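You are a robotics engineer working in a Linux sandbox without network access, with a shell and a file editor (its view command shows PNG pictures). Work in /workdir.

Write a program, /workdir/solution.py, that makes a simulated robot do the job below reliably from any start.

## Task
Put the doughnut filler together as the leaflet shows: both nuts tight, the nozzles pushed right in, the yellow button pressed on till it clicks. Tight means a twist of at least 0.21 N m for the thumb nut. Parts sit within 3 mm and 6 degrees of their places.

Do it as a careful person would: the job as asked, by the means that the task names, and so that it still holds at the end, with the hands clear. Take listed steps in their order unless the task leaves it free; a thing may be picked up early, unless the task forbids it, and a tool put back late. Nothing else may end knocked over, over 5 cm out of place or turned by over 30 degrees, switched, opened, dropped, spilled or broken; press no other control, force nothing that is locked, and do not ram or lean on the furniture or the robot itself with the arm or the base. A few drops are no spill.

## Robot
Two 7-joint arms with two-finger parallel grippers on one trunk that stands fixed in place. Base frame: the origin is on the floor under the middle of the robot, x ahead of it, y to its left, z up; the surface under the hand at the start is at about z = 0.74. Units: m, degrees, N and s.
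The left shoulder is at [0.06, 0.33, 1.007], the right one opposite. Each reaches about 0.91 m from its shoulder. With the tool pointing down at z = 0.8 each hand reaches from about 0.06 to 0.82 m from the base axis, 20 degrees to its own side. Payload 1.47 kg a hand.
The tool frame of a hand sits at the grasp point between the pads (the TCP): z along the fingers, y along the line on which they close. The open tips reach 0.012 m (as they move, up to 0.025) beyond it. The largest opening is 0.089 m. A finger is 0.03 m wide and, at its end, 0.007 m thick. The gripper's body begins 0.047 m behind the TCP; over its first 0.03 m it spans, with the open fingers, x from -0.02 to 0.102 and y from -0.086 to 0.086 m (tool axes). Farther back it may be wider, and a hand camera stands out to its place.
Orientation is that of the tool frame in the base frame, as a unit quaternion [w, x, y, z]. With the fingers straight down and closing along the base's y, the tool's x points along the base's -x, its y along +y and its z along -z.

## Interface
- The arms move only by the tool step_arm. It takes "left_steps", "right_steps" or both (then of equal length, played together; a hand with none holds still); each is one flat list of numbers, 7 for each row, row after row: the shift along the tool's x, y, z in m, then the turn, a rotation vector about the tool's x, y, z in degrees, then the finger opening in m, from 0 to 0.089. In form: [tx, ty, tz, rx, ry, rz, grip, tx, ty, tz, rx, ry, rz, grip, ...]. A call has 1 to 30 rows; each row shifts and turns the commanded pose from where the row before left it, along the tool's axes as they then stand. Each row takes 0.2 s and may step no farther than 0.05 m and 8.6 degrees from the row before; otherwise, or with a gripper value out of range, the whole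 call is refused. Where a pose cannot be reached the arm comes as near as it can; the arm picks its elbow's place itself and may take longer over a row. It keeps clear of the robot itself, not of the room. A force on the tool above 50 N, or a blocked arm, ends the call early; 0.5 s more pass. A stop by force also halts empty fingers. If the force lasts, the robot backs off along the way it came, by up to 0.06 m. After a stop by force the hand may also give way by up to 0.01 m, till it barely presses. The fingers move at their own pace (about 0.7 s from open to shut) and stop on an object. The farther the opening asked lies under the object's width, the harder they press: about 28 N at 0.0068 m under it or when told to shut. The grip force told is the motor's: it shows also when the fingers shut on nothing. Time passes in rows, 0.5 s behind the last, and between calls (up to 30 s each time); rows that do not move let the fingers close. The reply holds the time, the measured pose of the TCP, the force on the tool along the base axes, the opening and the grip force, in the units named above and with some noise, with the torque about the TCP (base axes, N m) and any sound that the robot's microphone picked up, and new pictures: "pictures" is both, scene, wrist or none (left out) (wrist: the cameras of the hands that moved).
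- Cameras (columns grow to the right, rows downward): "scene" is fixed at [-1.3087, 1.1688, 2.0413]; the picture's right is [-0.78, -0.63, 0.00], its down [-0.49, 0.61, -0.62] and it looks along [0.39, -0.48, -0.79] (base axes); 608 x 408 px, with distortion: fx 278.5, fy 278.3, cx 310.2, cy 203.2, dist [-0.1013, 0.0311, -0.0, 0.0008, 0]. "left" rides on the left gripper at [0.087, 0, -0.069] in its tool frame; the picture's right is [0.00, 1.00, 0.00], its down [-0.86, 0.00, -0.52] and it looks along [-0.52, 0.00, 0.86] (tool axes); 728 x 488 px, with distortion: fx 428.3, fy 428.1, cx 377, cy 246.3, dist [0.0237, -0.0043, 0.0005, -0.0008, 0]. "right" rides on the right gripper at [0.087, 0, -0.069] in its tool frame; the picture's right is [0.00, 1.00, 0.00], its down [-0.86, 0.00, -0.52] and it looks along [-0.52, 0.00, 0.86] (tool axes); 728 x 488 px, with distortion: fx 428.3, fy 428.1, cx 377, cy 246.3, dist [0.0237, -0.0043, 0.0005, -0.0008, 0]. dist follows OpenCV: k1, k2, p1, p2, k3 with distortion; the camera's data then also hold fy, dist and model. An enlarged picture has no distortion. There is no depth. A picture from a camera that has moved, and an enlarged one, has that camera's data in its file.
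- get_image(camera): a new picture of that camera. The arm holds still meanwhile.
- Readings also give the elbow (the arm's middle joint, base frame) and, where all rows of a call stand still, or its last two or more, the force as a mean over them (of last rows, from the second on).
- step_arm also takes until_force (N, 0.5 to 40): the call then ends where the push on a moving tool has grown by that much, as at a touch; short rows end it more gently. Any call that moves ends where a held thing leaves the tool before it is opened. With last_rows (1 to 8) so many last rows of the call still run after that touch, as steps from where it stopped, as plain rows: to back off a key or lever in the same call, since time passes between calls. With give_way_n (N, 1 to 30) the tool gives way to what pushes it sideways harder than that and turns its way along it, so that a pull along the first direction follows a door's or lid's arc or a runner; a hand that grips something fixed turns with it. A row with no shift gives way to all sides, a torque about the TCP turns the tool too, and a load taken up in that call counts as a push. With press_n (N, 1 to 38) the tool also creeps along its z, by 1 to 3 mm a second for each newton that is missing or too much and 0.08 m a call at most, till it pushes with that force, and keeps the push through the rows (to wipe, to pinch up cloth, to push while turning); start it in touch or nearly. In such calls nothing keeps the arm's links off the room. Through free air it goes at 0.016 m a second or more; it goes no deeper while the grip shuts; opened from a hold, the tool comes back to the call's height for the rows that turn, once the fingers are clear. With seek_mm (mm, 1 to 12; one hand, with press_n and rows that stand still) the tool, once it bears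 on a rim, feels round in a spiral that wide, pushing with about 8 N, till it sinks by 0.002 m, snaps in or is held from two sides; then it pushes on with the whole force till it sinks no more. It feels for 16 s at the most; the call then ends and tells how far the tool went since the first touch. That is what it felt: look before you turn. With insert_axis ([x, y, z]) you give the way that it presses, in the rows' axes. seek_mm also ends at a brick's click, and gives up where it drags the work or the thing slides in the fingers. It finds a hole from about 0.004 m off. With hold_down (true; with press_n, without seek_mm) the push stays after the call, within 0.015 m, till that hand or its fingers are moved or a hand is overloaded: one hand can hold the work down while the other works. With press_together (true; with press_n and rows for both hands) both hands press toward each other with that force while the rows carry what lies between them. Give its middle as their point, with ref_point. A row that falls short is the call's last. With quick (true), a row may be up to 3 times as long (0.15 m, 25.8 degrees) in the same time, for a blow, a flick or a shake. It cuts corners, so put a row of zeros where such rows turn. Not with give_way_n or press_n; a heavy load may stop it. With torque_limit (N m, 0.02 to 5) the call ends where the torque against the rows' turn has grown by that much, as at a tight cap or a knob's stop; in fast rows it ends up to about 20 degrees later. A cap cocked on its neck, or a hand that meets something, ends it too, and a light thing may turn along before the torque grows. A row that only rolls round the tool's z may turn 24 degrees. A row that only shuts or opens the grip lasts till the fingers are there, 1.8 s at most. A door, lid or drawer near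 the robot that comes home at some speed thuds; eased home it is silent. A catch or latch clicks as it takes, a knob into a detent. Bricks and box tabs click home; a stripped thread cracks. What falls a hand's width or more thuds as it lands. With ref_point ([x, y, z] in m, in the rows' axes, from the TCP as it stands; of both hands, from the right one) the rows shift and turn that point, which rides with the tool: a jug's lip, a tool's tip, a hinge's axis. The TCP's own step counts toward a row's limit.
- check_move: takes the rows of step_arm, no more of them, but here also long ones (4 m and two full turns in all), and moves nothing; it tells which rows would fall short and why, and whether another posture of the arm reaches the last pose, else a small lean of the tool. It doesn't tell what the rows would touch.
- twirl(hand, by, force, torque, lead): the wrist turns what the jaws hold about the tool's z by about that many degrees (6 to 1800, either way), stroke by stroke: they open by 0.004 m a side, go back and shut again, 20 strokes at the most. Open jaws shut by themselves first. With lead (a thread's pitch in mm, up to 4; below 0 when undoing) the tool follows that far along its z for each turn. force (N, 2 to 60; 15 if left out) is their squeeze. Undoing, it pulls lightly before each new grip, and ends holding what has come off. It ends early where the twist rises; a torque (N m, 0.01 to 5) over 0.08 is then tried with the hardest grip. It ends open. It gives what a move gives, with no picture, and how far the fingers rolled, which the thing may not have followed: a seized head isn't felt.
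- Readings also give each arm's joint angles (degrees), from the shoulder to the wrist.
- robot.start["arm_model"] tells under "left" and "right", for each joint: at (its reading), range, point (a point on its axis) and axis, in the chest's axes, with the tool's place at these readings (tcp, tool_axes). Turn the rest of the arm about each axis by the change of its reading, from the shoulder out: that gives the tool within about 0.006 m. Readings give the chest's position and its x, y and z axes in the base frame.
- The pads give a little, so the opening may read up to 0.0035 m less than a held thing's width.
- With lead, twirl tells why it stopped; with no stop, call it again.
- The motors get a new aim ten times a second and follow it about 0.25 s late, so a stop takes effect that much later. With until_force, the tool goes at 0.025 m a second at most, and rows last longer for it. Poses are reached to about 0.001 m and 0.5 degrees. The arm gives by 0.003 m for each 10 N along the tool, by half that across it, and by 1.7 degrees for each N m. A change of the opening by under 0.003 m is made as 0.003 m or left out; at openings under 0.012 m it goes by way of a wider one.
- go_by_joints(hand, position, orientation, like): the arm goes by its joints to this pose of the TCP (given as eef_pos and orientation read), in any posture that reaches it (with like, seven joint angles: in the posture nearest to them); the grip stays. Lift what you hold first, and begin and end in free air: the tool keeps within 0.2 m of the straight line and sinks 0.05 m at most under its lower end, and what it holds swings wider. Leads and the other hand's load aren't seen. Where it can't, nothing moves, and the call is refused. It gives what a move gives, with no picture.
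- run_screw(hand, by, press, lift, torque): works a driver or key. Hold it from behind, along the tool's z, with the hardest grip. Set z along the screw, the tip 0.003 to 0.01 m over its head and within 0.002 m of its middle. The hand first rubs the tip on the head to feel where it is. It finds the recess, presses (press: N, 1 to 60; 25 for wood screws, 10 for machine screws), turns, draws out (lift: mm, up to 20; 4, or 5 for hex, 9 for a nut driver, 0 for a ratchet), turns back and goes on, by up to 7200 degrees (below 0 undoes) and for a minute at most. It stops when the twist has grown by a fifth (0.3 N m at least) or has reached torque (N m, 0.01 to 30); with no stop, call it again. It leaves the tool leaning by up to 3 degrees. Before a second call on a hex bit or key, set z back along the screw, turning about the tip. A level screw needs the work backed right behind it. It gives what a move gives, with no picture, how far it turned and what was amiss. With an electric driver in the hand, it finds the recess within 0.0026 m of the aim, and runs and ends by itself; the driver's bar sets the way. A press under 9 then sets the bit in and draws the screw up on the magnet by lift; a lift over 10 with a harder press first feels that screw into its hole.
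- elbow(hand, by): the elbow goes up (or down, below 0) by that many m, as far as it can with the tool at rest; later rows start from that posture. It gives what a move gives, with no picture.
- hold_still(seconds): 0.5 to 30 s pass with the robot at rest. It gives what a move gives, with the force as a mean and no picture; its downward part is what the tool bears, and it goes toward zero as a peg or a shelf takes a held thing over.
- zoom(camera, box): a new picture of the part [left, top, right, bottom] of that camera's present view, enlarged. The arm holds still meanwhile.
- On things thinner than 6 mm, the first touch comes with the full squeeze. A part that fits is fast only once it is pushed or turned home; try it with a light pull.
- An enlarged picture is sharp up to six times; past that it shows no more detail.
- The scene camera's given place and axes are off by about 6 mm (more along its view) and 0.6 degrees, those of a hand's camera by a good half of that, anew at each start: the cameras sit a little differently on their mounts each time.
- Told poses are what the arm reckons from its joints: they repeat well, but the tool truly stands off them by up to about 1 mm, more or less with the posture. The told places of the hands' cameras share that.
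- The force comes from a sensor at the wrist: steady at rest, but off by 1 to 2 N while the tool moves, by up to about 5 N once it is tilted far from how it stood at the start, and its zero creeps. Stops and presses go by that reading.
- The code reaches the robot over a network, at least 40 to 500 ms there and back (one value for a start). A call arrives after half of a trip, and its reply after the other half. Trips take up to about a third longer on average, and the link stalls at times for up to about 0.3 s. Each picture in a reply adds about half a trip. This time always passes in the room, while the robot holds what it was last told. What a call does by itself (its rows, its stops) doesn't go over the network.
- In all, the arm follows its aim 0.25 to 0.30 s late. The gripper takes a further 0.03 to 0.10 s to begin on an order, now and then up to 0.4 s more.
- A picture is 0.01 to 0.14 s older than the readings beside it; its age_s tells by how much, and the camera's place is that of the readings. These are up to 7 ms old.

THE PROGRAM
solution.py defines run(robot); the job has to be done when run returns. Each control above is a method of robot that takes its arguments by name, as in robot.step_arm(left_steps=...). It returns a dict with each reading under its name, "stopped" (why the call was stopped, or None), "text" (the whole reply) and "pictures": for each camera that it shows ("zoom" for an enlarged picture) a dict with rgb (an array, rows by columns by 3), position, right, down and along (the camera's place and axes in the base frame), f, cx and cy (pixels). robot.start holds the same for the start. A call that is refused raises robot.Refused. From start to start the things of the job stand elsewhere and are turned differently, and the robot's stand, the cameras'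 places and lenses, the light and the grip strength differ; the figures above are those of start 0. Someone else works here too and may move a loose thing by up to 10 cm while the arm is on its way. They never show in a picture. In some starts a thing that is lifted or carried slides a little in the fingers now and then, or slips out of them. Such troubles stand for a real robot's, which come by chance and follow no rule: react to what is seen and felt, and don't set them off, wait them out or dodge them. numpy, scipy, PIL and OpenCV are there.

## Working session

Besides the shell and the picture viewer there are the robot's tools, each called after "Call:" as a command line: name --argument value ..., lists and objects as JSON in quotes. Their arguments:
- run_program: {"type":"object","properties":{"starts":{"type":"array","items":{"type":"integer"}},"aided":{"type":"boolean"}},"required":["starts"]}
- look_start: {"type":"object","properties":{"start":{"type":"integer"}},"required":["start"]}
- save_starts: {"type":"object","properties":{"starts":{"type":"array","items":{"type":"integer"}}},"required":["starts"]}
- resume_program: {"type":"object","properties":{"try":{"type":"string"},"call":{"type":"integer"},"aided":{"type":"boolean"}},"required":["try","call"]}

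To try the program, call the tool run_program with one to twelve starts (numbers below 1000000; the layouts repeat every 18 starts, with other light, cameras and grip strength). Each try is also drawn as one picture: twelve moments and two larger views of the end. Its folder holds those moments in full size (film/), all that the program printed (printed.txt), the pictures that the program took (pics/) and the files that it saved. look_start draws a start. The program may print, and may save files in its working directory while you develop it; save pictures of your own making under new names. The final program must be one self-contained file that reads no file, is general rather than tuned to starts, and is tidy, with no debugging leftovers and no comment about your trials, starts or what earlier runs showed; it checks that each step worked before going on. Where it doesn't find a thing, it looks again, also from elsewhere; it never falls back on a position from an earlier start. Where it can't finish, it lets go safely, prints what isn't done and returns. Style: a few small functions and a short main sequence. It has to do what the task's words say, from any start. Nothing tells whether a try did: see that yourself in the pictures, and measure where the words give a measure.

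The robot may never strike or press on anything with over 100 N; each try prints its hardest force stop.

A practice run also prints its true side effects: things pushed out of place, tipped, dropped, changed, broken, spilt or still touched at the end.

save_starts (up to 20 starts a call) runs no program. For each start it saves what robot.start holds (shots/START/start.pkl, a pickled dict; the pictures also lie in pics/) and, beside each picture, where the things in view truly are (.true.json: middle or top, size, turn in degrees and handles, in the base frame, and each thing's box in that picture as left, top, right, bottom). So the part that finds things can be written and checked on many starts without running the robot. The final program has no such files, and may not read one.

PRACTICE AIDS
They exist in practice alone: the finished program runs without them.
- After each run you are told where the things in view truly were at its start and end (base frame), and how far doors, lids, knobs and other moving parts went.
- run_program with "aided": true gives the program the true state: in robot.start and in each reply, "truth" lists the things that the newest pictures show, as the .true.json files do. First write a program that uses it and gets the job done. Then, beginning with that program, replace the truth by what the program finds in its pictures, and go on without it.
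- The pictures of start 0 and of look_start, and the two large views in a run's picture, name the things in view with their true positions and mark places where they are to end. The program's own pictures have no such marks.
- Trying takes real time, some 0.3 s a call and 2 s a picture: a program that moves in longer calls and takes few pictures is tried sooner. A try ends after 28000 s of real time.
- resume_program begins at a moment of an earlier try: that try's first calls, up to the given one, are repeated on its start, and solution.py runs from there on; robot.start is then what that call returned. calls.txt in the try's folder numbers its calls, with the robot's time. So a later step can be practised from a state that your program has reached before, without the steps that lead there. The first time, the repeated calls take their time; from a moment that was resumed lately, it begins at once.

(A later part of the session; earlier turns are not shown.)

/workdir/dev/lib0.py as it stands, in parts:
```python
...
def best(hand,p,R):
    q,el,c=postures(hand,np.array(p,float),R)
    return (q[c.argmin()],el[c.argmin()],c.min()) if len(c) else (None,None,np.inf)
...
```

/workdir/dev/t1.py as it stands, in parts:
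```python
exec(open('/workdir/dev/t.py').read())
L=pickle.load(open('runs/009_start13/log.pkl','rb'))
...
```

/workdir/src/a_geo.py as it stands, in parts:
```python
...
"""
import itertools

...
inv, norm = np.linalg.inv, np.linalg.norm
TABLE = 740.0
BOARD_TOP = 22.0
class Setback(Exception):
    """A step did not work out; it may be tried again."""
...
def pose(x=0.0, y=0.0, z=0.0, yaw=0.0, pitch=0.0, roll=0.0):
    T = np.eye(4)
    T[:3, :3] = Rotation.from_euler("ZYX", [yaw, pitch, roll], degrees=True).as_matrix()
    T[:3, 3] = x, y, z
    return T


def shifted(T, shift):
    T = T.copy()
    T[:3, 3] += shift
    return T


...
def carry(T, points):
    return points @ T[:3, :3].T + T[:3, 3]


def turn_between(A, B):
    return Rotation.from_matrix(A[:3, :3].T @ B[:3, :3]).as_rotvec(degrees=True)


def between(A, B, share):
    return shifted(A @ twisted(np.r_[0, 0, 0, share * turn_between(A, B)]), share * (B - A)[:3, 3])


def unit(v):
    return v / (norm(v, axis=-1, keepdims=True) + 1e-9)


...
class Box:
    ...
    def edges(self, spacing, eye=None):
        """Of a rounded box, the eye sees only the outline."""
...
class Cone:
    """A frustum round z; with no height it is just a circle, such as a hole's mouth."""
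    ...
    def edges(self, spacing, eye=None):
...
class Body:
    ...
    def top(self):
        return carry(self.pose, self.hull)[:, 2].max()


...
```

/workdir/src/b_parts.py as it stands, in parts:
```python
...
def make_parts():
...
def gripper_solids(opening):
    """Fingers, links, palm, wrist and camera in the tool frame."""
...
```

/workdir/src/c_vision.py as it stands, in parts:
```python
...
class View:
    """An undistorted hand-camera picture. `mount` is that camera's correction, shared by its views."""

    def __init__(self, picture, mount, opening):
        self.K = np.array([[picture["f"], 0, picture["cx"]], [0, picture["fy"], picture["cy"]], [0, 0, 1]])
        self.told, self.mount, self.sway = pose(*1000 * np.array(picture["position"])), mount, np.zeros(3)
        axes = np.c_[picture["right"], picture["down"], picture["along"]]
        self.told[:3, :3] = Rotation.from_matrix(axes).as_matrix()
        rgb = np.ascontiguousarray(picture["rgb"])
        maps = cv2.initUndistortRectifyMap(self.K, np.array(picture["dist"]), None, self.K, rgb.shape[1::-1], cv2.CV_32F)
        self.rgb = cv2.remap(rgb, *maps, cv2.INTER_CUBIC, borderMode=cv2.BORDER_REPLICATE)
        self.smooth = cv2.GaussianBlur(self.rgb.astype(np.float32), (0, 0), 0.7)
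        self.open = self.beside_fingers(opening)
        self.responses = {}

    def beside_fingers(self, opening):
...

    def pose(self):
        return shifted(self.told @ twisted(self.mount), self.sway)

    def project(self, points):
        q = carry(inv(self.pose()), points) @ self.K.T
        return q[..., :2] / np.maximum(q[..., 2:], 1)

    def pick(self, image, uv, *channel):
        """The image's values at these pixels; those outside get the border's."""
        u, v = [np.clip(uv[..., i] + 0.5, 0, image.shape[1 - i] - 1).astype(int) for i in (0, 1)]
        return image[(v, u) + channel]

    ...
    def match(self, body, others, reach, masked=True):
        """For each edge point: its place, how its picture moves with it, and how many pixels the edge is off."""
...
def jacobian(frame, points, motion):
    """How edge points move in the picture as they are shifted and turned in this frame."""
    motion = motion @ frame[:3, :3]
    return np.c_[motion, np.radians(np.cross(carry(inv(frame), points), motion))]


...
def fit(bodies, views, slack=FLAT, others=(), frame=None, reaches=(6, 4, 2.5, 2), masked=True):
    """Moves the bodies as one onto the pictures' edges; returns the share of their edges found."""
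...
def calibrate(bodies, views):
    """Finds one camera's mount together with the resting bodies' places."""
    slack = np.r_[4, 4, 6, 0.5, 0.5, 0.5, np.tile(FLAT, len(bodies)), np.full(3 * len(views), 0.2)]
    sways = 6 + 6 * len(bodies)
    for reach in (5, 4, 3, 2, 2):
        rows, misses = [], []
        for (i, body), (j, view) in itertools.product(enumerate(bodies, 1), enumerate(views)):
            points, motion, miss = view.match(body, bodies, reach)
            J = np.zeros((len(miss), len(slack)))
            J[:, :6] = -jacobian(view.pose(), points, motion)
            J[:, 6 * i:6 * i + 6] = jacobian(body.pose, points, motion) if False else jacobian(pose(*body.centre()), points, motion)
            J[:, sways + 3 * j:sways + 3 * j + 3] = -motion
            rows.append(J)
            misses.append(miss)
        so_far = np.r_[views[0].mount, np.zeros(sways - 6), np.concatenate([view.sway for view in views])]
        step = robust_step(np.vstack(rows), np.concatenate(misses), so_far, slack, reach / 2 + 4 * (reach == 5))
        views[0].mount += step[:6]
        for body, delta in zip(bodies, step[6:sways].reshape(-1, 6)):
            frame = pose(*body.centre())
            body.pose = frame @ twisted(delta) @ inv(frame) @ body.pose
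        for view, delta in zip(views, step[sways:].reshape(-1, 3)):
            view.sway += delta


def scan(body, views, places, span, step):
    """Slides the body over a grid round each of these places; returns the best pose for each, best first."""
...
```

View /workdir/dev/a.png

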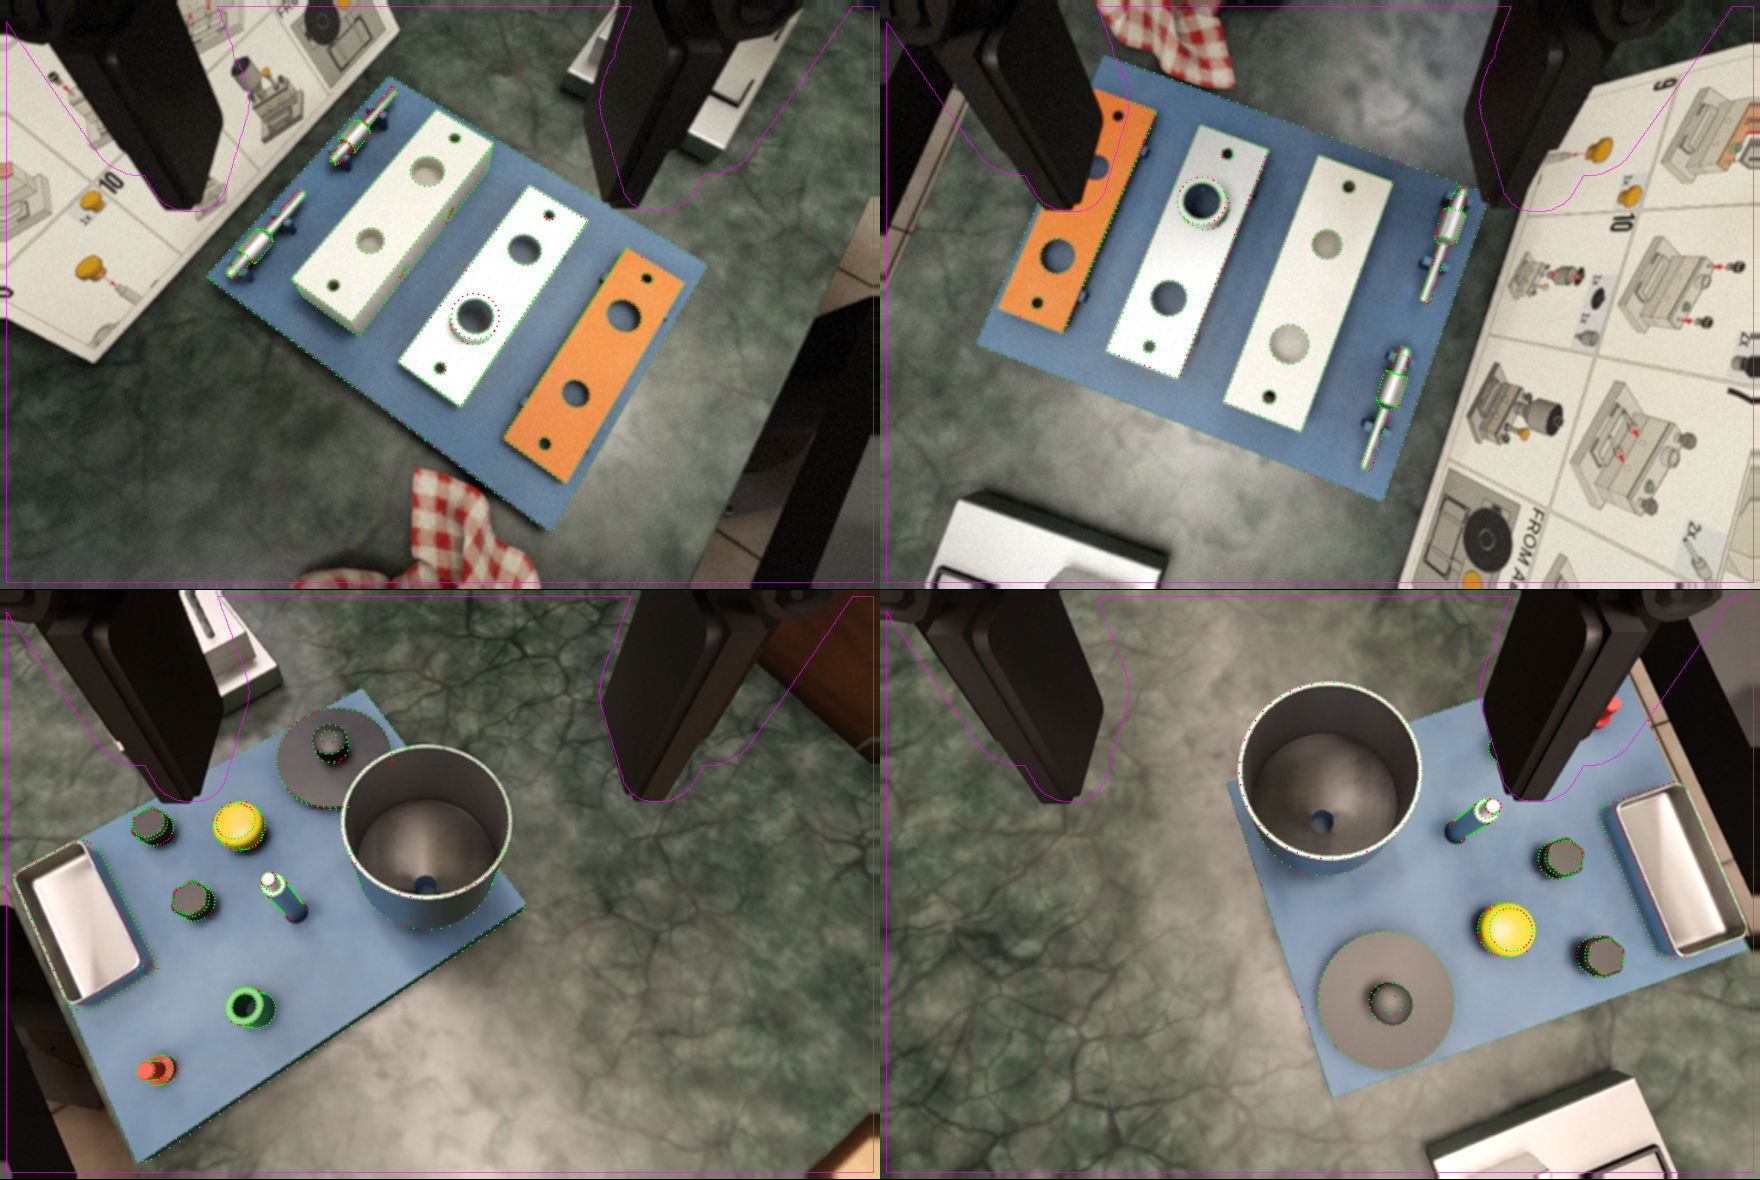

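```bash
cd /workdir; python3 - <<'EOF'
s=open('src/c_vision.py').read()
s=s.replace('''    """An undistorted hand-camera picture. `mount` is that camera's correction, shared by its views."""

    def __init__(self, picture, mount, opening):''','''    """An undistorted hand-camera picture.

    `mount` is that camera's correction, shared by its views; `blockers` are point clouds that hide the table.
    """

    def __init__(self, picture, mount, blockers):''')
a=s.index('        self.open = self.beside_fingers(opening)'); b=s.index('    def pose(self):')
s=s[:a]+'''        self.open = np.pad(np.ones(np.subtract(rgb.shape[:2], 10), np.uint8), 5)
        for points in blockers:
            ahead = points[carry(inv(self.told), points)[:, 2] > 10]
            outline = cv2.convexHull(self.project(ahead).astype(np.int32))
            cv2.fillConvexPoly(self.open, outline, 0)
            cv2.polylines(self.open, [outline], True, 0, 16)
        self.responses = {}

'''+s[b:]
s=s.replace("jacobian(body.pose, points, motion) if False else ","")
s+='''

def hues(rgb):
    """Hue in degrees from -60 to 300, or NaN where the colour is pale or dark."""
    hsv = cv2.cvtColor(rgb.reshape(1, -1, 3).astype(np.float32), cv2.COLOR_RGB2HSV)[0]
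    return np.where((hsv[:, 1] > 0.2) & (hsv[:, 2] > 35), (hsv[:, 0] + 60) % 360 - 60, np.nan)


def blue_boards(views):
    """Rough poses of the two blue drying boards, the left one first."""
    x, y = np.mgrid[150:1050:5, -900:1000:5]
    points = np.c_[x.ravel(), y.ravel(), np.full(x.size, TABLE + BOARD_TOP)]
    votes = np.zeros(x.size)
    for view in views:
        uv = view.project(points)
        votes += view.pick(view.open, uv) * np.where(np.abs(hues(view.pick(view.smooth, uv)) - 215) < 30, 1, -0.5)
    blue = cv2.morphologyEx((votes > 0).reshape(x.shape).astype(np.uint8), cv2.MORPH_OPEN, np.ones((2, 2)))
    blue = cv2.morphologyEx(blue, cv2.MORPH_CLOSE, np.ones((11, 11)))
    patches = sorted(cv2.findContours(blue, cv2.RETR_EXTERNAL, cv2.CHAIN_APPROX_SIMPLE)[0], key=cv2.contourArea)
    boards = []
    for patch in patches[-2:]:
        if cv2.contourArea(patch) > 800:
            corners = cv2.boxPoints(cv2.minAreaRect(patch))[:, ::-1] * 5 + [x.min(), y.min()]
            short = min(corners[1] - corners[0], corners[2] - corners[1], key=norm)
            boards.append(pose(*corners.mean(0), TABLE, np.degrees(np.arctan2(short[1], short[0]))))
    return sorted(boards, key=lambda T: -T[1, 3])
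'''
open('src/c_vision.py','w').write(s)
EOF
cat > src/d_arm.py <<'EOF'


# ---------------------------------------------------------------- the arms

DOWN = pose(pitch=180)                  # fingers straight down
CAMERA = pose(87, 0, -69, pitch=-31.1) @ pose(yaw=90)
WIDE = 89.0
JOINT_RANGES = np.array([[-175, 175], [-116, 118], [-175, 175], [38, 181], [-175, 175], [-95, 178], [-175, 175.0]])
UPPER_ARM, FOREARM, WRIST = np.array([[52.5, 0, 293], [-77.5, 0, 342.5], [-76, 0, 247]])


def about(axis, angles):
    return Rotation.from_rotvec(np.outer(angles, np.eye(3)[axis])).as_matrix()


def posture(side, T):
    """The easiest joint angles for this tool pose and their strain (inf if out of reach); side is +1 for left."""
    q7 = np.radians(np.arange(-174, 175, 2.0)).repeat(2)
    R6 = T[:3, :3] @ np.diag([-1, -1, 1]) @ about(2, -q7)
    d6 = (T[:3, 3] - shoulder(side)) @ R6 - WRIST
    with np.errstate(invalid="ignore"):
        cosine = ((d6 ** 2).sum(1) - UPPER_ARM @ UPPER_ARM - FOREARM @ FOREARM) / 2 / norm(UPPER_ARM) / norm(FOREARM)
        q4 = np.arccos(cosine) + np.arctan2(*UPPER_ARM[::2]) - np.arctan2(*FOREARM[::2])
        d4 = about(1, -np.nan_to_num(q4)) @ UPPER_ARM + FOREARM
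        swing = np.arccos(d4[:, 2] / np.hypot(d6[:, 0], d6[:, 2]))
    q6 = np.arctan2(-d6[:, 0], d6[:, 2]) + np.resize([1, -1], len(q7)) * swing
    solved = np.isfinite(q4 + q6)
    if not solved.any():
        return None, np.inf
    q4, q6, q7, d4, d6, R6 = (a[solved] for a in (q4, q6, q7, d4, d6, R6))
    d5 = np.einsum("nij,nj->ni", about(1, q6), d6)
    q5 = np.arctan2(-d5[:, 1] * d4[:, 0], d5[:, 0] * d4[:, 0])
    R3 = R6 @ about(1, -q6) @ about(2, -q5) @ about(1, -q4)
    q = np.c_[np.arctan2(R3[:, 1, 2], R3[:, 0, 2]), np.arccos(np.clip(R3[:, 2, 2], -1, 1)),
              np.arctan2(R3[:, 2, 1], -R3[:, 2, 0]), q4, q5, q6, q7]
    q = np.degrees(q) * np.resize([-side, 1], 7)
    q = np.vstack([q, q * [1, -1, 1, 1, 1, 1, 1] + [180, 0, 180, 0, 0, 0, 0]])
    middle = JOINT_RANGES.mean(1)
    q = (q - middle + 180) % 360 - 180 + middle
    room = np.minimum(q - JOINT_RANGES[:, 0], JOINT_RANGES[:, 1] - q)
    strain = (q[:, 2] / 60) ** 2 + (q[:, 4] / 60) ** 2 + (np.maximum(0, 20 - room) ** 2).sum(1) / 200
    strain[(room.min(1) < 0) | (strain > 4)] = np.inf
    return q[strain.argmin()], strain.min()


def shoulder(side):
    return np.array([60, 330 * side, 1007.0])


@functools.lru_cache(None)
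def gripper(opening):
    return Body(gripper_solids(opening))


class Arm:
    def __init__(self, robot, hand):
        self.robot, self.hand, self.side = robot, hand, 1 if hand == "left" else -1
        self.mount, self.opening = np.zeros(6), WIDE
        self.load, self.hold = None, None       # the held part and its pose in the tool frame
        self.read(robot.start)

    def read(self, reply):
        self.reply, self.width = reply, 1000 * reply[self.hand + "_width"]
        self.force = np.array(reply[self.hand + "_ft_force"])
        self.pose = pose(*1000 * np.array(reply[self.hand + "_eef_pos"]))
        self.pose[:3, :3] = Rotation.from_quat(np.roll(reply[self.hand + "_orientation"], -1)).as_matrix()
        if self.load:
            self.load.pose = self.pose @ self.hold

    def call(self, control, **arguments):
        try:
            self.read(getattr(self.robot, control)(**arguments))
        except self.robot.Refused as refusal:
            raise Setback(f"{control} was refused: {refusal}") from None
        return self.reply["stopped"]

    def play(self, rows, **options):
        """Plays rows of (shift, turn) at the present opening; returns why it stopped early, if it did."""
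        steps = [float(v) for row in rows for v in (*np.divide(row[:3], 1000), *row[3:], self.opening / 1000)]
        return self.call("step_arm", **{self.hand + "_steps": steps}, **options)

    def glide(self, T, pace=25.0, **options):
        """Moves in a straight line, `pace` mm to a row."""
        shift, turn = (T - self.pose)[:3, 3], turn_between(self.pose, T)
        count = int(np.clip(np.ceil(max(norm(shift) / pace, norm(turn) / 6)), 1, 30))
        rows = [np.r_[shift @ between(self.pose, T, i / count)[:3, :3], turn] / count for i in range(count)]
        return self.play(rows, **options)

    def go(self, T, pace=25.0):
        """Glides through free air and makes sure of getting there."""
        stopped = self.glide(T, pace)
        if stopped or self.off(T) > 8:
            raise Setback(f"the {self.hand} hand did not arrive ({stopped or 'out of reach'})")

    def settle(self, T):
        self.go(T, 15)
        for _ in range(2):
            if self.off(T) > 0.3:
                self.go(T)

    def off(self, T):
        return max(norm((T - self.pose)[:3, 3]), norm(turn_between(self.pose, T)))

    def swing(self, T):
        """Goes by the joints; for use between poses high over the table."""
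        joints, strain = posture(self.side, T)
        if strain == np.inf:
            raise Setback(f"the {self.hand} hand cannot reach that far")
        orientation = np.roll(Rotation.from_matrix(T[:3, :3]).as_quat(), 1)
        if self.call("go_by_joints", hand=self.hand, position=(T[:3, 3] / 1000).tolist(),
                     orientation=orientation.tolist(), like=joints.tolist()):
            raise Setback(f"the {self.hand} arm was stopped: {self.reply['stopped']}")

    def grip(self, opening):
        self.opening = float(np.clip(opening, 0, WIDE))
        self.play(np.zeros((1, 6)))

    def look(self):
        self.call("hold_still", seconds=0.5)
        picture = self.robot.get_image(camera=self.hand)["pictures"][self.hand]
        blockers = [carry(self.pose @ s.at, s.edges(4.0)[:, :3]) for s in gripper_solids(self.width)[:8]]
        if self.load:
            blockers.append(carry(self.load.pose, self.load.hull))
        return View(picture, self.mount, blockers)

    def outward(self, point):
        """The bearing of a point from this arm's shoulder."""
        dx, dy, _ = point - shoulder(self.side)
        return np.degrees(np.arctan2(dy, dx))

    def viewpoint(self, target, turn, height):
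        """A tool pose, at least `height` up, whose camera looks at the target from about overhead."""
        for lean, tilt in itertools.product(range(0, 60, 8), (15, 30)):
            T = pose(*target, self.outward(target), -lean) @ pose(yaw=turn, pitch=tilt) @ DOWN
            sight = (T @ CAMERA)[:3, 2]
            T = shifted(T, -T[:3, :3] @ CAMERA[:3, 3])
            T = shifted(T, sight * (height - T[2, 3]) / sight[2])
            if sight[2] < -0.6 and posture(self.side, T)[1] < 1.5:
                return T
        return None
EOF
sed -i 's/^import itertools/import functools\nimport itertools/' src/a_geo.py; rm src/cam.py
cat > src/e_survey.py <<'EOF'


# ---------------------------------------------------------------- the worktop

class Bench:
    """The two arms and what is known of the things in front of them."""

    def __init__(self, robot):
        self.arms = [Arm(robot, "left"), Arm(robot, "right")]
        self.parts = make_parts()
        self.boards = [Body([Box(250, 330, 0, BOARD_TOP)], spacing=8) for _ in RESTS]
        self.machine = [self.parts["base"]]
        self.keep_out = [Body([Cone(85, TABLE, 85, 1100)], pose(*shoulder(arm.side)[:2])) for arm in self.arms]

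    def things(self, *without):
        return [b for b in (*self.parts.values(), *self.boards) if b.pose is not None and b not in without]

    def ceiling(self, *without):
        """The height above which a hand and its load can swing freely."""
        return max([TABLE + 150] + [body.top() for body in self.things(*without)]) + 65

    def aloft(self, arm, T, load=None, hold=None):
        """The pose above T, drawn in toward the shoulder as far as needed, from which to swing."""
        lowest = carry(T, gripper(0).hull)[:, 2].min()
        if load:
            lowest = min(lowest, carry(T @ hold, load.hull)[:, 2].min())
        T = shifted(T, [0, 0, max(0, self.ceiling(load) - lowest)])
        inward = unit((shoulder(arm.side) - T[:3, 3]) * [1, 1, 0])
        for distance in range(0, 200, 25):
            if posture(arm.side, shifted(T, inward * distance))[1] < 2.5:
                return shifted(T, inward * distance)
        return None

    def rise(self, arm):
        high = self.aloft(arm, arm.pose, arm.load, arm.hold)
        if high is not None and high[2, 3] > arm.pose[2, 3] + 5:
            arm.go(high)

    def park(self, arm):
        spot = pose(290, 500 * arm.side, 1110, 90 * arm.side) @ DOWN
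        if arm.off(spot) > 10:
            self.rise(arm)
            arm.swing(spot)

    def travel(self, arm, T):
        """Brings the tool to T by way of the free air over the table, with the other arm out of the way."""
        self.park(self.arms[arm is self.arms[0]])
        self.rise(arm)
        high = self.aloft(arm, T, arm.load, arm.hold)
        if high is None:
            raise Setback(f"the {arm.hand} hand cannot get over that place")
        arm.swing(high)
        if arm.off(T) > 2:
            arm.go(T)

    def look_at(self, arm, target, turns, height=1050):
        """Pictures of a spot with the hand turned these ways; ways out of reach are left out."""
        views = []
        for turn in turns:
            T = arm.viewpoint(np.array(target, float), turn * arm.side, max(height, self.ceiling() + 30))
            if T is not None:
                self.travel(arm, T)
                views.append(arm.look())
        return views


def survey(bench):
    """Finds both boards, calibrates each hand's camera on the nearer one, and notes where the parts are."""
    overview, boards = [], []
    for x in (540, 720):
        for arm in bench.arms:
            for y in (60, 330, 600):
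                overview += bench.look_at(arm, (x, y * arm.side, TABLE), [-60], 1110)
        boards = blue_boards(overview)
        if len(boards) == 2:
            break
    else:
        raise Setback("the drying boards were not found")
    close = {}
    for arm, rough in list(zip(bench.arms, boards))[::-1]:
        close[arm] = bench.look_at(arm, rough[:3, 3], (-135, -50, 50, 135))
    boards = blue_boards(overview + sum(close.values(), []))
    for arm, rough in zip(bench.arms, boards):
        read_board(bench, rough, close[arm])
    return overview + sum(close.values(), [])


def read_board(bench, rough, views):
    """Tells which board this is and how it lies, and calibrates the camera on it and its parts."""
    options = []
    for board, rests in zip(bench.boards, RESTS):
        solids = [copy.copy(solid) for name in rests for solid in bench.parts[name].solids]
        for solid, rest in zip(solids, (rests[name] for name in rests for _ in bench.parts[name].solids)):
            solid.at = rest @ solid.at
        laden = Body(board.solids + solids, spacing=6)
        places = [rough @ pose(yaw=half + turn) for half in (0, 180) for turn in (-6, -3, 0, 3, 6)]
        if board.pose is None:
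            options.append((*scan(laden, views, places, 30, 10)[0], laden, board, rests))
    _, place, laden, board, rests = max(options, key=lambda option: option[0])
    laden.pose = place
    fit([laden], views, reaches=(12, 9, 7))
    place = laden.pose
    for view in views:
        laden.pose = place
        fit([laden], [view], np.array([8, 8, 8, 0, 0, 0]), reaches=(10, 7, 4, 2.5))
        view.sway = (place - laden.pose)[:3, 3]
    board.pose = place
    for name, rest in rests.items():
        bench.parts[name].pose = place @ rest
    calibrate([board] + [bench.parts[name] for name in rests], views)
EOF
sed -i 's/^import functools/import copy\nimport functools/' src/a_geo.py
cat > src/z_dev.py <<'EOF'


# ---- dev only
import pickle, time, traceback
np.set_printoptions(precision=2, suppress=True, linewidth=200)
LOG = []
def desc(T):
    import warnings; warnings.simplefilter('ignore')
    return np.r_[T[:3, 3], Rotation.from_matrix(T[:3, :3]).as_euler('ZYX', degrees=True)]
_look = Arm.look
def look(self):
    class Tap:
        def __init__(s, robot): s.robot = robot
        def __getattr__(s, n): return getattr(s.robot, n)
        def get_image(s, **k):
            r = s.robot.get_image(**k); s.r = r; return r
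    robot = self.robot; self.robot = tap = Tap(robot)
    try: v = _look(self)
    finally: self.robot = robot
    pic = dict(tap.r['pictures'][self.hand]); pic['rgb'] = cv2.imencode('.png', pic['rgb'])[1]
    LOG.append(dict(hand=self.hand, pic=pic, pose=self.pose, width=self.width, mount=self.mount.copy(), t=self.reply['time_s'],
                    load=self.load and self.load.name, hold=self.hold, truth=tap.r.get('truth'),
                    poses={n: p.pose for n, p in BENCH[0].parts.items()}, boards=[b.pose for b in BENCH[0].boards], machine=[p.name for p in BENCH[0].machine]))
    v.index = len(LOG) - 1
    return v
Arm.look = look
BENCH = []
_init = Bench.__init__
def init(self, robot): _init(self, robot); BENCH[:] = [self]
Bench.__init__ = init
def save_log(): pickle.dump(LOG, open('log.pkl', 'wb'))
EOF
cat > dev/build.sh <<'EOF'
#!/bin/bash
# usage: build.sh [extra files]
cd /workdir; cat src/[a-y]_*.py > solution.py; for f in "$@"; do cat $f >> solution.py; done; python3 -c "import solution"
EOF
chmod +x dev/build.sh
cat > dev/r1.py <<'EOF'
def run(robot):
    bench=Bench(robot)
    try:
        t=time.process_time()
        views=survey(bench)
        print('cpu',time.process_time()-t,'time',bench.arms[0].reply['time_s'])
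        for a in bench.arms: print(a.hand,a.mount)
        for b in bench.things(): print(getattr(b,'name','board'),desc(b.pose))
    finally: save_log()
EOF
dev/build.sh src/z_dev.py dev/r1.py; python3 - <<'EOF'
import sys; sys.path.insert(0,'/workdir'); sys.path.insert(0,'/workdir/dev')
from solution import *
import lib0,time
rng=np.random.default_rng(0)
for i in range(8):
    T=pose(rng.uniform(300,700),rng.uniform(-300,300),rng.uniform(800,1100),rng.uniform(-180,180),rng.uniform(-30,30))@DOWN; side=rng.choice([-1,1])
    t=time.time(); a=posture(side,T); print(a,round(time.time()-t,4),lib0.best('left' if side>0 else 'right',T[:3,3]/1000,T[:3,:3])[0])
EOF
```

```text
(array([ 55.22,  44.02, -10.82,  84.27, -11.53,  41.62,  62.  ]), np.float64(0.06946018014169855)) 0.0026 [ 55.22  44.02 -10.82  84.27 -11.53  41.62  62.  ]
(array([ 32.35,  -2.24, -10.71, 126.64,   0.28,  36.62,  -2.  ]), np.float64(0.031900401893603866)) 0.0008 [ 11.13  -2.24  10.36 126.64   1.67  36.63  -3.  ]
(array([ 58.47,  26.47,   7.22, 116.56,   8.65,  18.82, 154.  ]), np.float64(0.03525799177320845)) 0.0006 [ 57.26  26.54   8.4  116.6    7.26  18.75 155.  ]
(array([  34.57,   86.41,  170.47,   24.44, -146.78,  130.59,   62.  ]), np.float64(inf)) 0.0006 [ 35.62  62.46   8.54  27.88  10.02 104.26  52.  ]
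(None, inf) 0.0002 None
(array([ 14.97,   3.07,   8.4 , 114.12,   8.53,  42.12, 158.  ]), np.float64(0.08482178287886848)) 0.0005 [ 14.97   3.07   8.4  114.12   8.53  42.12 158.  ]
(None, inf) 0.0002 None
(array([ 44.92,   4.82,  -4.63, 124.39, -11.96,  48.78, -98.  ]), np.float64(0.04570667620330908)) 0.0005 [ 44.92   4.82  -4.63 124.39 -11.96  48.78 -98.  ]
```

```bash
cd /workdir; sed -i 's/JOINT_RANGES = np.array(\[\[-175, 175\], \[-116, 118\]/JOINT_RANGES = np.array([[-140, 140], [-80, 118]/' src/d_arm.py; dev/build.sh src/z_dev.py dev/r1.py
```

```text
(no output)
```

Call:
run_program --starts '[4,8,1,11]'

```text
start 4: the program ran to its end; ended at 84 s after 45 calls; force stops 0; side effects: none; picture: runs/010_start4/film.png
truly, at the start (base frame, m): doughnut filler base middle [0.606, 0.436, 0.804], turned 15.0 degrees; drip pan middle [0.515, 0.199, 0.772], turned -99.0 degrees; pump block middle [0.718, 0.713, 0.783], turned -94.0 degrees; red valve middle [0.498, 0.07, 0.775], turned -99.0 degrees; green sleeve middle [0.572, 0.059, 0.778], turned -99.0 degrees; gasket middle [0.531, 0.727, 0.771], turned -94.0 degrees; head plate middle [0.623, 0.72, 0.782], turned -94.0 degrees; custard hopper middle [0.727, 0.045, 0.817], turned -99.0 degrees; hopper lid middle [0.748, 0.183, 0.78], turned -99.0 degrees; plunger middle [0.639, 0.099, 0.792], turned -99.0 degrees; filling nozzle middle [0.803, 0.777, 0.779], turned -4.0 degrees; filling nozzle middle [0.794, 0.649, 0.779], turned -4.0 degrees; thumb nut middle [0.598, 0.227, 0.77], turned -99.0 degrees; thumb nut middle [0.587, 0.153, 0.77], turned -99.0 degrees; plunger button middle [0.649, 0.178, 0.776], turned -99.0 degrees; drying board middle [0.634, 0.13, 0.751],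 turned -99.0 degrees
truly, at the end (base frame, m): doughnut filler base middle [0.606, 0.436, 0.804], turned 15.0 degrees; drip pan middle [0.515, 0.199, 0.772], turned -99.0 degrees; pump block middle [0.718, 0.713, 0.783], turned -94.0 degrees; gasket middle [0.531, 0.727, 0.771], turned -94.0 degrees; head plate middle [0.623, 0.72, 0.782], turned -94.0 degrees; custard hopper middle [0.727, 0.045, 0.817], turned -99.0 degrees; filling nozzle middle [0.803, 0.777, 0.779], turned -4.0 degrees; filling nozzle middle [0.794, 0.649, 0.779], turned -4.0 degrees; drying board middle [0.658, 0.717, 0.761], turned -94.0 degrees; checked napkin middle [0.592, 0.983, 0.758], its own corners [[0.668, 1.046, 0.741], [0.597, 0.99, 0.741], [0.641, 0.877, 0.741], [0.481, 1.031, 0.741]], 29% lying open; leaflet middle [0.966, 0.762, 0.873], turned -86.0 degrees
cpu 9.749109727 time 83.5
left [ 2.95  2.17  1.09  0.26 -0.2   0.1 ]
right [ 4.52  1.15 -0.04  0.2  -0.07  1.01]
pan [516.69 200.96 762.   -99.65  -0.     0.  ]
block [718.97 711.66 762.   -94.27   0.     0.  ]
valve [497.79  72.58 762.   -98.56  -0.    -0.  ]
sleeve [571.82  59.8  762.   -98.58  -0.    -0.  ]
gasket [531.27 725.7  770.   -94.3    0.     0.  ]
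plate [623.2  718.8  770.   -94.28   0.     0.  ]
nut 1 [600.6  227.72 755.   -98.56  -0.    -0.  ]
nut 2 [588.04 153.7  755.   -98.57  -0.    -0.  ]
nozzle 1 [797.33 692.69 779.   -92.62  90.     0.  ]
nozzle 2 [807.69 820.35 779.   -94.45  90.     0.  ]
plunger [639.52  98.84 744.   -98.56  -0.    -0.  ]
button [650.82 178.15 762.   -98.56  -0.    -0.  ]
hopper [726.55  43.2  744.   -98.44   0.     0.  ]
lid [751.02 182.09 762.   -98.53   0.     0.  ]
board [659.14 716.05 740.   -94.26  -0.     0.  ]
board [634.59 130.39 740.   -99.73   0.     0.  ]

start 8: the program ran to its end; ended at 81 s after 45 calls; force stops 0; side effects: none; picture: runs/010_start8/film.png
truly, at the start (base frame, m): doughnut filler base middle [0.644, 0.091, 0.804], turned -48.0 degrees; drip pan middle [0.564, -0.162, 0.772], turned -90.0 degrees; pump block middle [0.752, 0.368, 0.783], turned -90.0 degrees; red valve middle [0.567, -0.292, 0.775], turned -90.0 degrees; green sleeve middle [0.642, -0.292, 0.778], turned -90.0 degrees; gasket middle [0.564, 0.368, 0.771], turned -90.0 degrees; head plate middle [0.656, 0.368, 0.782], turned -90.0 degrees; custard hopper middle [0.786, -0.419, 0.781], turned -124.0 degrees; hopper lid middle [0.797, -0.142, 0.78], turned -90.0 degrees; plunger middle [0.702, -0.242, 0.792], turned -90.0 degrees; filling nozzle middle [0.832, 0.437, 0.779], turned 0.0 degrees; filling nozzle middle [0.832, 0.309, 0.779], turned 0.0 degrees; thumb nut middle [0.642, -0.122, 0.77], turned -90.0 degrees; thumb nut middle [0.642, -0.197, 0.77], turned -90.0 degrees; plunger button middle [0.7, -0.162, 0.776], turned -90.0 degrees; drying board middle [0.692, 0.368, 0.761], turned -90.0 degrees
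truly, at the end (base frame, m): doughnut filler base middle [0.644, 0.091, 0.804], turned -48.0 degrees; pump block middle [0.752, 0.368, 0.783], turned -90.0 degrees; green sleeve middle [0.642, -0.292, 0.778], turned -90.0 degrees; gasket middle [0.564, 0.368, 0.771], turned -90.0 degrees; head plate middle [0.656, 0.368, 0.782], turned -90.0 degrees; custard hopper middle [0.786, -0.419, 0.781], turned -124.0 degrees; hopper lid middle [0.797, -0.142, 0.78], turned -90.0 degrees; plunger middle [0.702, -0.242, 0.792], turned -90.0 degrees; filling nozzle middle [0.832, 0.437, 0.779], turned 0.0 degrees; filling nozzle middle [0.832, 0.309, 0.779], turned 0.0 degrees; thumb nut middle [0.642, -0.122, 0.77], turned -90.0 degrees; thumb nut middle [0.642, -0.197, 0.77], turned -90.0 degrees; plunger button middle [0.7, -0.162, 0.776], turned -90.0 degrees; drying board middle [0.692, 0.368, 0.761], turned -90.0 degrees; leaflet middle [1.056, 0.369, 0.873], turned -94.0 degrees; checked napkin middle [0.642, 0.633, 0.758], its own corners [[0.719, 0.696, 0.741], [0.648, 0.64, 0.741], [0.691, 0.527, 0.741], [0.532, 0.681, 0.741]], 29% lying open
cpu 9.845581667 time 81.2
left [ 1.29  0.36 -0.81  0.42  0.09  0.25]
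right [ 0.22 -3.77  0.61  0.37  0.13  0.07]
pan [ 563.34 -162.83  762.    -90.17   -0.     -0.  ]
block [750.87 367.79 762.   -90.01  -0.    -0.  ]
valve [ 565.98 -293.42  762.    -89.89   -0.     -0.  ]
sleeve [ 641.22 -293.51  762.    -89.9    -0.     -0.  ]
gasket [562.74 367.83 770.   -89.97  -0.    -0.  ]
plate [654.91 367.81 770.   -90.02  -0.    -0.  ]
nut 1 [ 641.54 -122.93  755.    -89.94   -0.     -0.  ]
nut 2 [ 641.41 -198.13  755.    -89.89   -0.     -0.  ]
nozzle 1 [828.92 354.83 779.   -86.75  90.     0.  ]
nozzle 2 [828.68 482.8  779.   -86.57  90.     0.  ]
plunger [ 701.59 -243.39  744.    -89.88   -0.     -0.  ]
button [ 699.58 -163.2   762.    -89.88   -0.     -0.  ]
hopper [ 796.34 -283.54  744.    -89.9    -0.     -0.  ]
lid [ 797.34 -142.92  762.    -89.92   -0.     -0.  ]
board [690.57 367.67 740.   -90.02  -0.    -0.  ]
board [ 691.33 -213.26  740.    -90.07   -0.     -0.  ]

start 1: the program ran to its end; ended at 92 s after 45 calls; force stops 0; side effects: none; picture: runs/010_start1/film.png
truly, at the start (base frame, m): doughnut filler base middle [0.376, -0.289, 0.804], turned 179.0 degrees; drip pan middle [0.328, -0.502, 0.772], turned -102.0 degrees; pump block middle [0.497, -0.01, 0.783], turned -85.0 degrees; red valve middle [0.303, -0.63, 0.775], turned -102.0 degrees; green sleeve middle [0.377, -0.645, 0.778], turned -102.0 degrees; gasket middle [0.31, -0.026, 0.771], turned -85.0 degrees; head plate middle [0.401, -0.018, 0.782], turned -85.0 degrees; custard hopper middle [0.53, -0.668, 0.817], turned -102.0 degrees; hopper lid middle [0.56, -0.531, 0.78], turned -102.0 degrees; plunger middle [0.446, -0.609, 0.792], turned -102.0 degrees; filling nozzle middle [0.571, 0.066, 0.779], turned 5.0 degrees; filling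 nozzle middle [0.582, -0.062, 0.779], turned 5.0 degrees; thumb nut middle [0.412, -0.479, 0.77], turned -102.0 degrees; thumb nut middle [0.397, -0.552, 0.77], turned -102.0 degrees; plunger button middle [0.461, -0.53, 0.776], turned -102.0 degrees; drying board middle [0.437, -0.015, 0.761], turned -85.0 degrees
truly, at the end (base frame, m): doughnut filler base middle [0.376, -0.289, 0.804], turned 179.0 degrees; drip pan middle [0.328, -0.502, 0.772], turned -102.0 degrees; pump block middle [0.497, -0.01, 0.783], turned -85.0 degrees; red valve middle [0.303, -0.63, 0.775], turned -102.0 degrees; green sleeve middle [0.377, -0.645, 0.778], turned -102.0 degrees; gasket middle [0.31, -0.026, 0.771], turned -85.0 degrees; head plate middle [0.401, -0.018, 0.782], turned -85.0 degrees; custard hopper middle [0.53, -0.668, 0.817], turned -102.0 degrees; hopper lid middle [0.56, -0.531, 0.78], turned -102.0 degrees; plunger middle [0.446, -0.609, 0.792], turned -102.0 degrees; filling nozzle middle [0.571, 0.066, 0.779], turned 5.0 degrees; filling nozzle middle [0.582, -0.062, 0.779], turned 5.0 degrees; thumb nut middle [0.412, -0.479, 0.77], turned -102.0 degrees; thumb nut middle [0.397, -0.552, 0.77], turned -102.0 degrees; plunger button middle [0.461, -0.53, 0.776], turned -102.0 degrees; drying board middle [0.437, -0.015, 0.761], turned -85.0 degrees
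cpu 9.383949207 time 91.2
left [-2.08 -0.12  4.43 -0.19  0.18  0.13]
right [-6.77 -1.23  3.9   0.3  -0.16  0.18]
pan [ 327.53 -502.07  762.   -102.04    0.     -0.  ]
block [497.1   -9.74 762.   -84.93   0.     0.  ]
valve [ 303.13 -629.98  762.   -102.41    0.     -0.  ]
sleeve [ 376.68 -645.73  762.   -102.41    0.     -0.  ]
gasket [309.56 -26.4  770.   -84.93  -0.    -0.  ]
plate [401.46 -18.27 770.   -84.96  -0.    -0.  ]
nut 1 [ 412.15 -478.99  755.   -102.39    0.     -0.  ]
nut 2 [ 396.32 -552.61  755.   -102.39    0.     -0.  ]
nozzle 1 [577.2  -15.69 779.   -83.09  90.     0.  ]
nozzle 2 [567.21 111.91 779.   -85.61  90.     0.  ]
plunger [ 446.19 -609.47  744.   -102.42    0.     -0.  ]
button [ 460.62 -530.31  762.   -102.38    0.     -0.  ]
hopper [ 530.73 -668.98  744.   -102.49    0.      0.  ]
lid [ 560.51 -531.18  762.   -102.21    0.     -0.  ]
board [437.27 -15.08 740.   -84.93   0.     0.  ]
board [ 442.4  -577.63  740.   -102.12    0.     -0.  ]

start 11: the program ran to its end; ended at 77 s after 45 calls; force stops 0; side effects: none; picture: runs/010_start11/film.png
truly, at the start (base frame, m): doughnut filler base middle [0.399, 0.001, 0.804], turned 3.0 degrees; drip pan middle [0.323, -0.238, 0.772], turned -97.0 degrees; pump block middle [0.537, 0.262, 0.783], turned -84.0 degrees; green sleeve middle [0.384, -0.376, 0.778], turned -97.0 degrees; gasket middle [0.35, 0.241, 0.771], turned -84.0 degrees; head plate middle [0.442, 0.251, 0.782], turned -84.0 degrees; custard hopper middle [0.539, -0.386, 0.817], turned -97.0 degrees; hopper lid middle [0.557, -0.247, 0.78], turned -97.0 degrees; plunger middle [0.45, -0.334, 0.792], turned -97.0 degrees; filling nozzle middle [0.609, 0.34, 0.779], turned 6.0 degrees; filling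 nozzle middle [0.623, 0.213, 0.779], turned 6.0 degrees; thumb nut middle [0.405, -0.208, 0.77], turned -97.0 degrees; thumb nut middle [0.396, -0.282, 0.77], turned -97.0 degrees; plunger button middle [0.458, -0.255, 0.776], turned -97.0 degrees; drying board middle [0.444, -0.303, 0.751], turned -97.0 degrees; drying board middle [0.478, 0.255, 0.761], turned -84.0 degrees
truly, at the end (base frame, m): doughnut filler base middle [0.399, 0.001, 0.804], turned 3.0 degrees; drip pan middle [0.323, -0.238, 0.772], turned -97.0 degrees; pump block middle [0.537, 0.262, 0.783], turned -84.0 degrees; green sleeve middle [0.384, -0.376, 0.778], turned -97.0 degrees; gasket middle [0.35, 0.241, 0.771], turned -84.0 degrees; head plate middle [0.442, 0.251, 0.782], turned -84.0 degrees; custard hopper middle [0.539, -0.386, 0.817], turned -97.0 degrees; hopper lid middle [0.557, -0.247, 0.78], turned -97.0 degrees; plunger middle [0.45, -0.334, 0.792], turned -97.0 degrees; filling nozzle middle [0.609, 0.34, 0.779], turned 6.0 degrees; filling nozzle middle [0.623, 0.213, 0.779], turned 6.0 degrees; thumb nut middle [0.405, -0.208, 0.77], turned -97.0 degrees; thumb nut middle [0.396, -0.282, 0.77], turned -97.0 degrees; plunger button middle [0.458, -0.255, 0.776], turned -97.0 degrees; drying board middle [0.478, 0.255, 0.761], turned -84.0 degrees; leaflet middle [0.798, 0.342, 0.873], turned -85.0 degrees
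cpu 9.617517677 time 76.8
left [ 0.47  0.48 -2.4  -0.04 -0.21 -0.08]
right [-0.37  1.26  1.79 -0.39 -0.11 -0.03]
pan [ 322.66 -237.33  762.    -97.09    0.     -0.  ]
block [537.9  262.57 762.   -83.43  -0.     0.  ]
valve [ 309.55 -367.16  762.    -97.42    0.     -0.  ]
sleeve [ 384.21 -376.43  762.    -97.42    0.     -0.  ]
gasket [351.17 241.04 770.   -83.45  -0.     0.  ]
plate [442.54 251.47 770.   -83.47  -0.     0.  ]
nut 1 [ 405.15 -207.35  755.    -97.46    0.      0.  ]
nut 2 [ 395.79 -281.88  755.    -97.46    0.      0.  ]
nozzle 1 [617.64 258.59 779.   -81.11  90.     0.  ]
nozzle 2 [603.77 385.89 779.   -82.54  90.     0.  ]
plunger [ 450.09 -334.15  744.    -97.42    0.      0.  ]
button [ 457.83 -254.07  762.    -97.44    0.     -0.  ]
hopper [ 540.03 -386.1   744.    -97.38    0.      0.  ]
lid [ 557.41 -246.08  762.    -97.31    0.      0.  ]
board [478.46 255.73 740.   -83.43  -0.     0.  ]
board [ 444.   -302.74  740.    -97.08    0.      0.  ]
```

```bash
cd /workdir; cat > dev/t.py <<'EOF'
import pickle,time,json,glob,sys,warnings
warnings.simplefilter('ignore')
for f in sorted(glob.glob('/workdir/src/[a-y]_*.py')): exec(open(f).read())
np.set_printoptions(precision=2,suppress=True,linewidth=200)
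def desc(T): return np.r_[T[:3,3],Rotation.from_matrix(T[:3,:3]).as_euler('ZYX',degrees=True)]
def overlay(view,bodies,sc=2,crop=False,masked=True,others=None):
    im=cv2.resize(view.rgb[:,:,::-1],None,fx=sc,fy=sc,interpolation=cv2.INTER_CUBIC); U=[]
    cs,_=cv2.findContours(cv2.resize(view.open,None,fx=sc,fy=sc,interpolation=cv2.INTER_NEAREST),cv2.RETR_LIST,cv2.CHAIN_APPROX_SIMPLE); cv2.drawContours(im,cs,-1,(255,0,255),1)
    for b in bodies:
        P,m,miss=view.match(b,others or bodies,2,masked)
        for u,d in zip(view.project(P)*sc+(sc-1)/2,miss):
            cv2.circle(im,tuple(int(a) for a in np.round(u)),1 if sc<4 else 2,(0,255,0) if abs(d)<0.9 else (0,0,255),-1); U.append(u)
    if crop and U:
        U=np.array(U); a=np.maximum(U.min(0)-15*sc,0).astype(int); b=(U.max(0)+15*sc).astype(int); im=im[a[1]:b[1],a[0]:b[0]]
    return im[::-1,::-1]
def tile(ims,cols,W=880,H=590,out='/workdir/dev/a.png'):
    o=[]
    for im in ims:
        k=min(W/im.shape[1],H/im.shape[0]); im=cv2.resize(im,(int(im.shape[1]*k),int(im.shape[0]*k)),interpolation=cv2.INTER_AREA); c=np.zeros((H,W,3),np.uint8); c[:im.shape[0],:im.shape[1]]=im; o.append(c)
    while len(o)%cols: o.append(o[0]*0)
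    cv2.imwrite(out,np.vstack([np.hstack(o[i:i+cols]) for i in range(0,len(o),cols)]))
PARTS=make_parts()
def mkview(e,mount=None):
    pic=dict(e['pic']); pic['rgb']=cv2.imdecode(pic['rgb'],1)
    bl=[carry(e['pose']@s.at,s.edges(4.0)[:,:3]) for s in gripper_solids(e['width'])[:8]]
    if e['load']: bl.append(carry(e['pose']@e['hold'],PARTS[e['load']].hull))
    return View(pic,e['mount'].copy() if mount is None else mount,bl)
def loadlog(run):
    return pickle.load(open(glob.glob(f'/workdir/runs/{run}/log.pkl')[0],'rb'))
class FakeRobot:
    start=pickle.load(open('/workdir/shots/0/start.pkl','rb'))
def replay_survey(run):
    L=loadlog(run); bench=Bench(FakeRobot); A={a.hand:a for a in bench.arms}
    V=[mkview(e,A[e['hand']].mount) for e in L if e['boards'][0] is None and e['boards'][1] is None]
    return L,bench,V
EOF
cat > dev/t2.py <<'EOF'
exec(open('/workdir/dev/t.py').read())
L,bench,V=replay_survey('010_start4'); print([e['hand'] for e in L])
R=blue_boards(V); print([desc(r) for r in R])
read_board(bench,R[0],V[10:14]); read_board(bench,R[1],V[6:10]); print(bench.arms[1].mount,[v.sway for v in V[6:10]])
ims=[overlay(v,bench.things()) for v in V[6:10]]
L,bench,V=replay_survey('010_start8'); R=blue_boards(V); read_board(bench,R[0],V[10:14])
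ims+=[overlay(v,[bench.parts['nozzle 1'],bench.parts['nozzle 2']],5,True) for v in V[10:12]]
tile(ims,2,800,536)
EOF
python3 dev/t2.py
```

```text
['left', 'left', 'left', 'right', 'right', 'right', 'right', 'right', 'right', 'right', 'left', 'left', 'left', 'left']
[array([664.49, 720.59, 740.  ,  85.82,   0.  ,   0.  ]), array([641.76, 133.72, 740.  ,  81.57,   0.  ,   0.  ])]
[ 4.52  1.15 -0.04  0.2  -0.07  1.01] [array([ 0.02, -0.22,  0.02]), array([ 0.11,  0.18, -0.02]), array([-0.06, -0.04,  0.02]), array([-0.06,  0.08,  0.04])]
```

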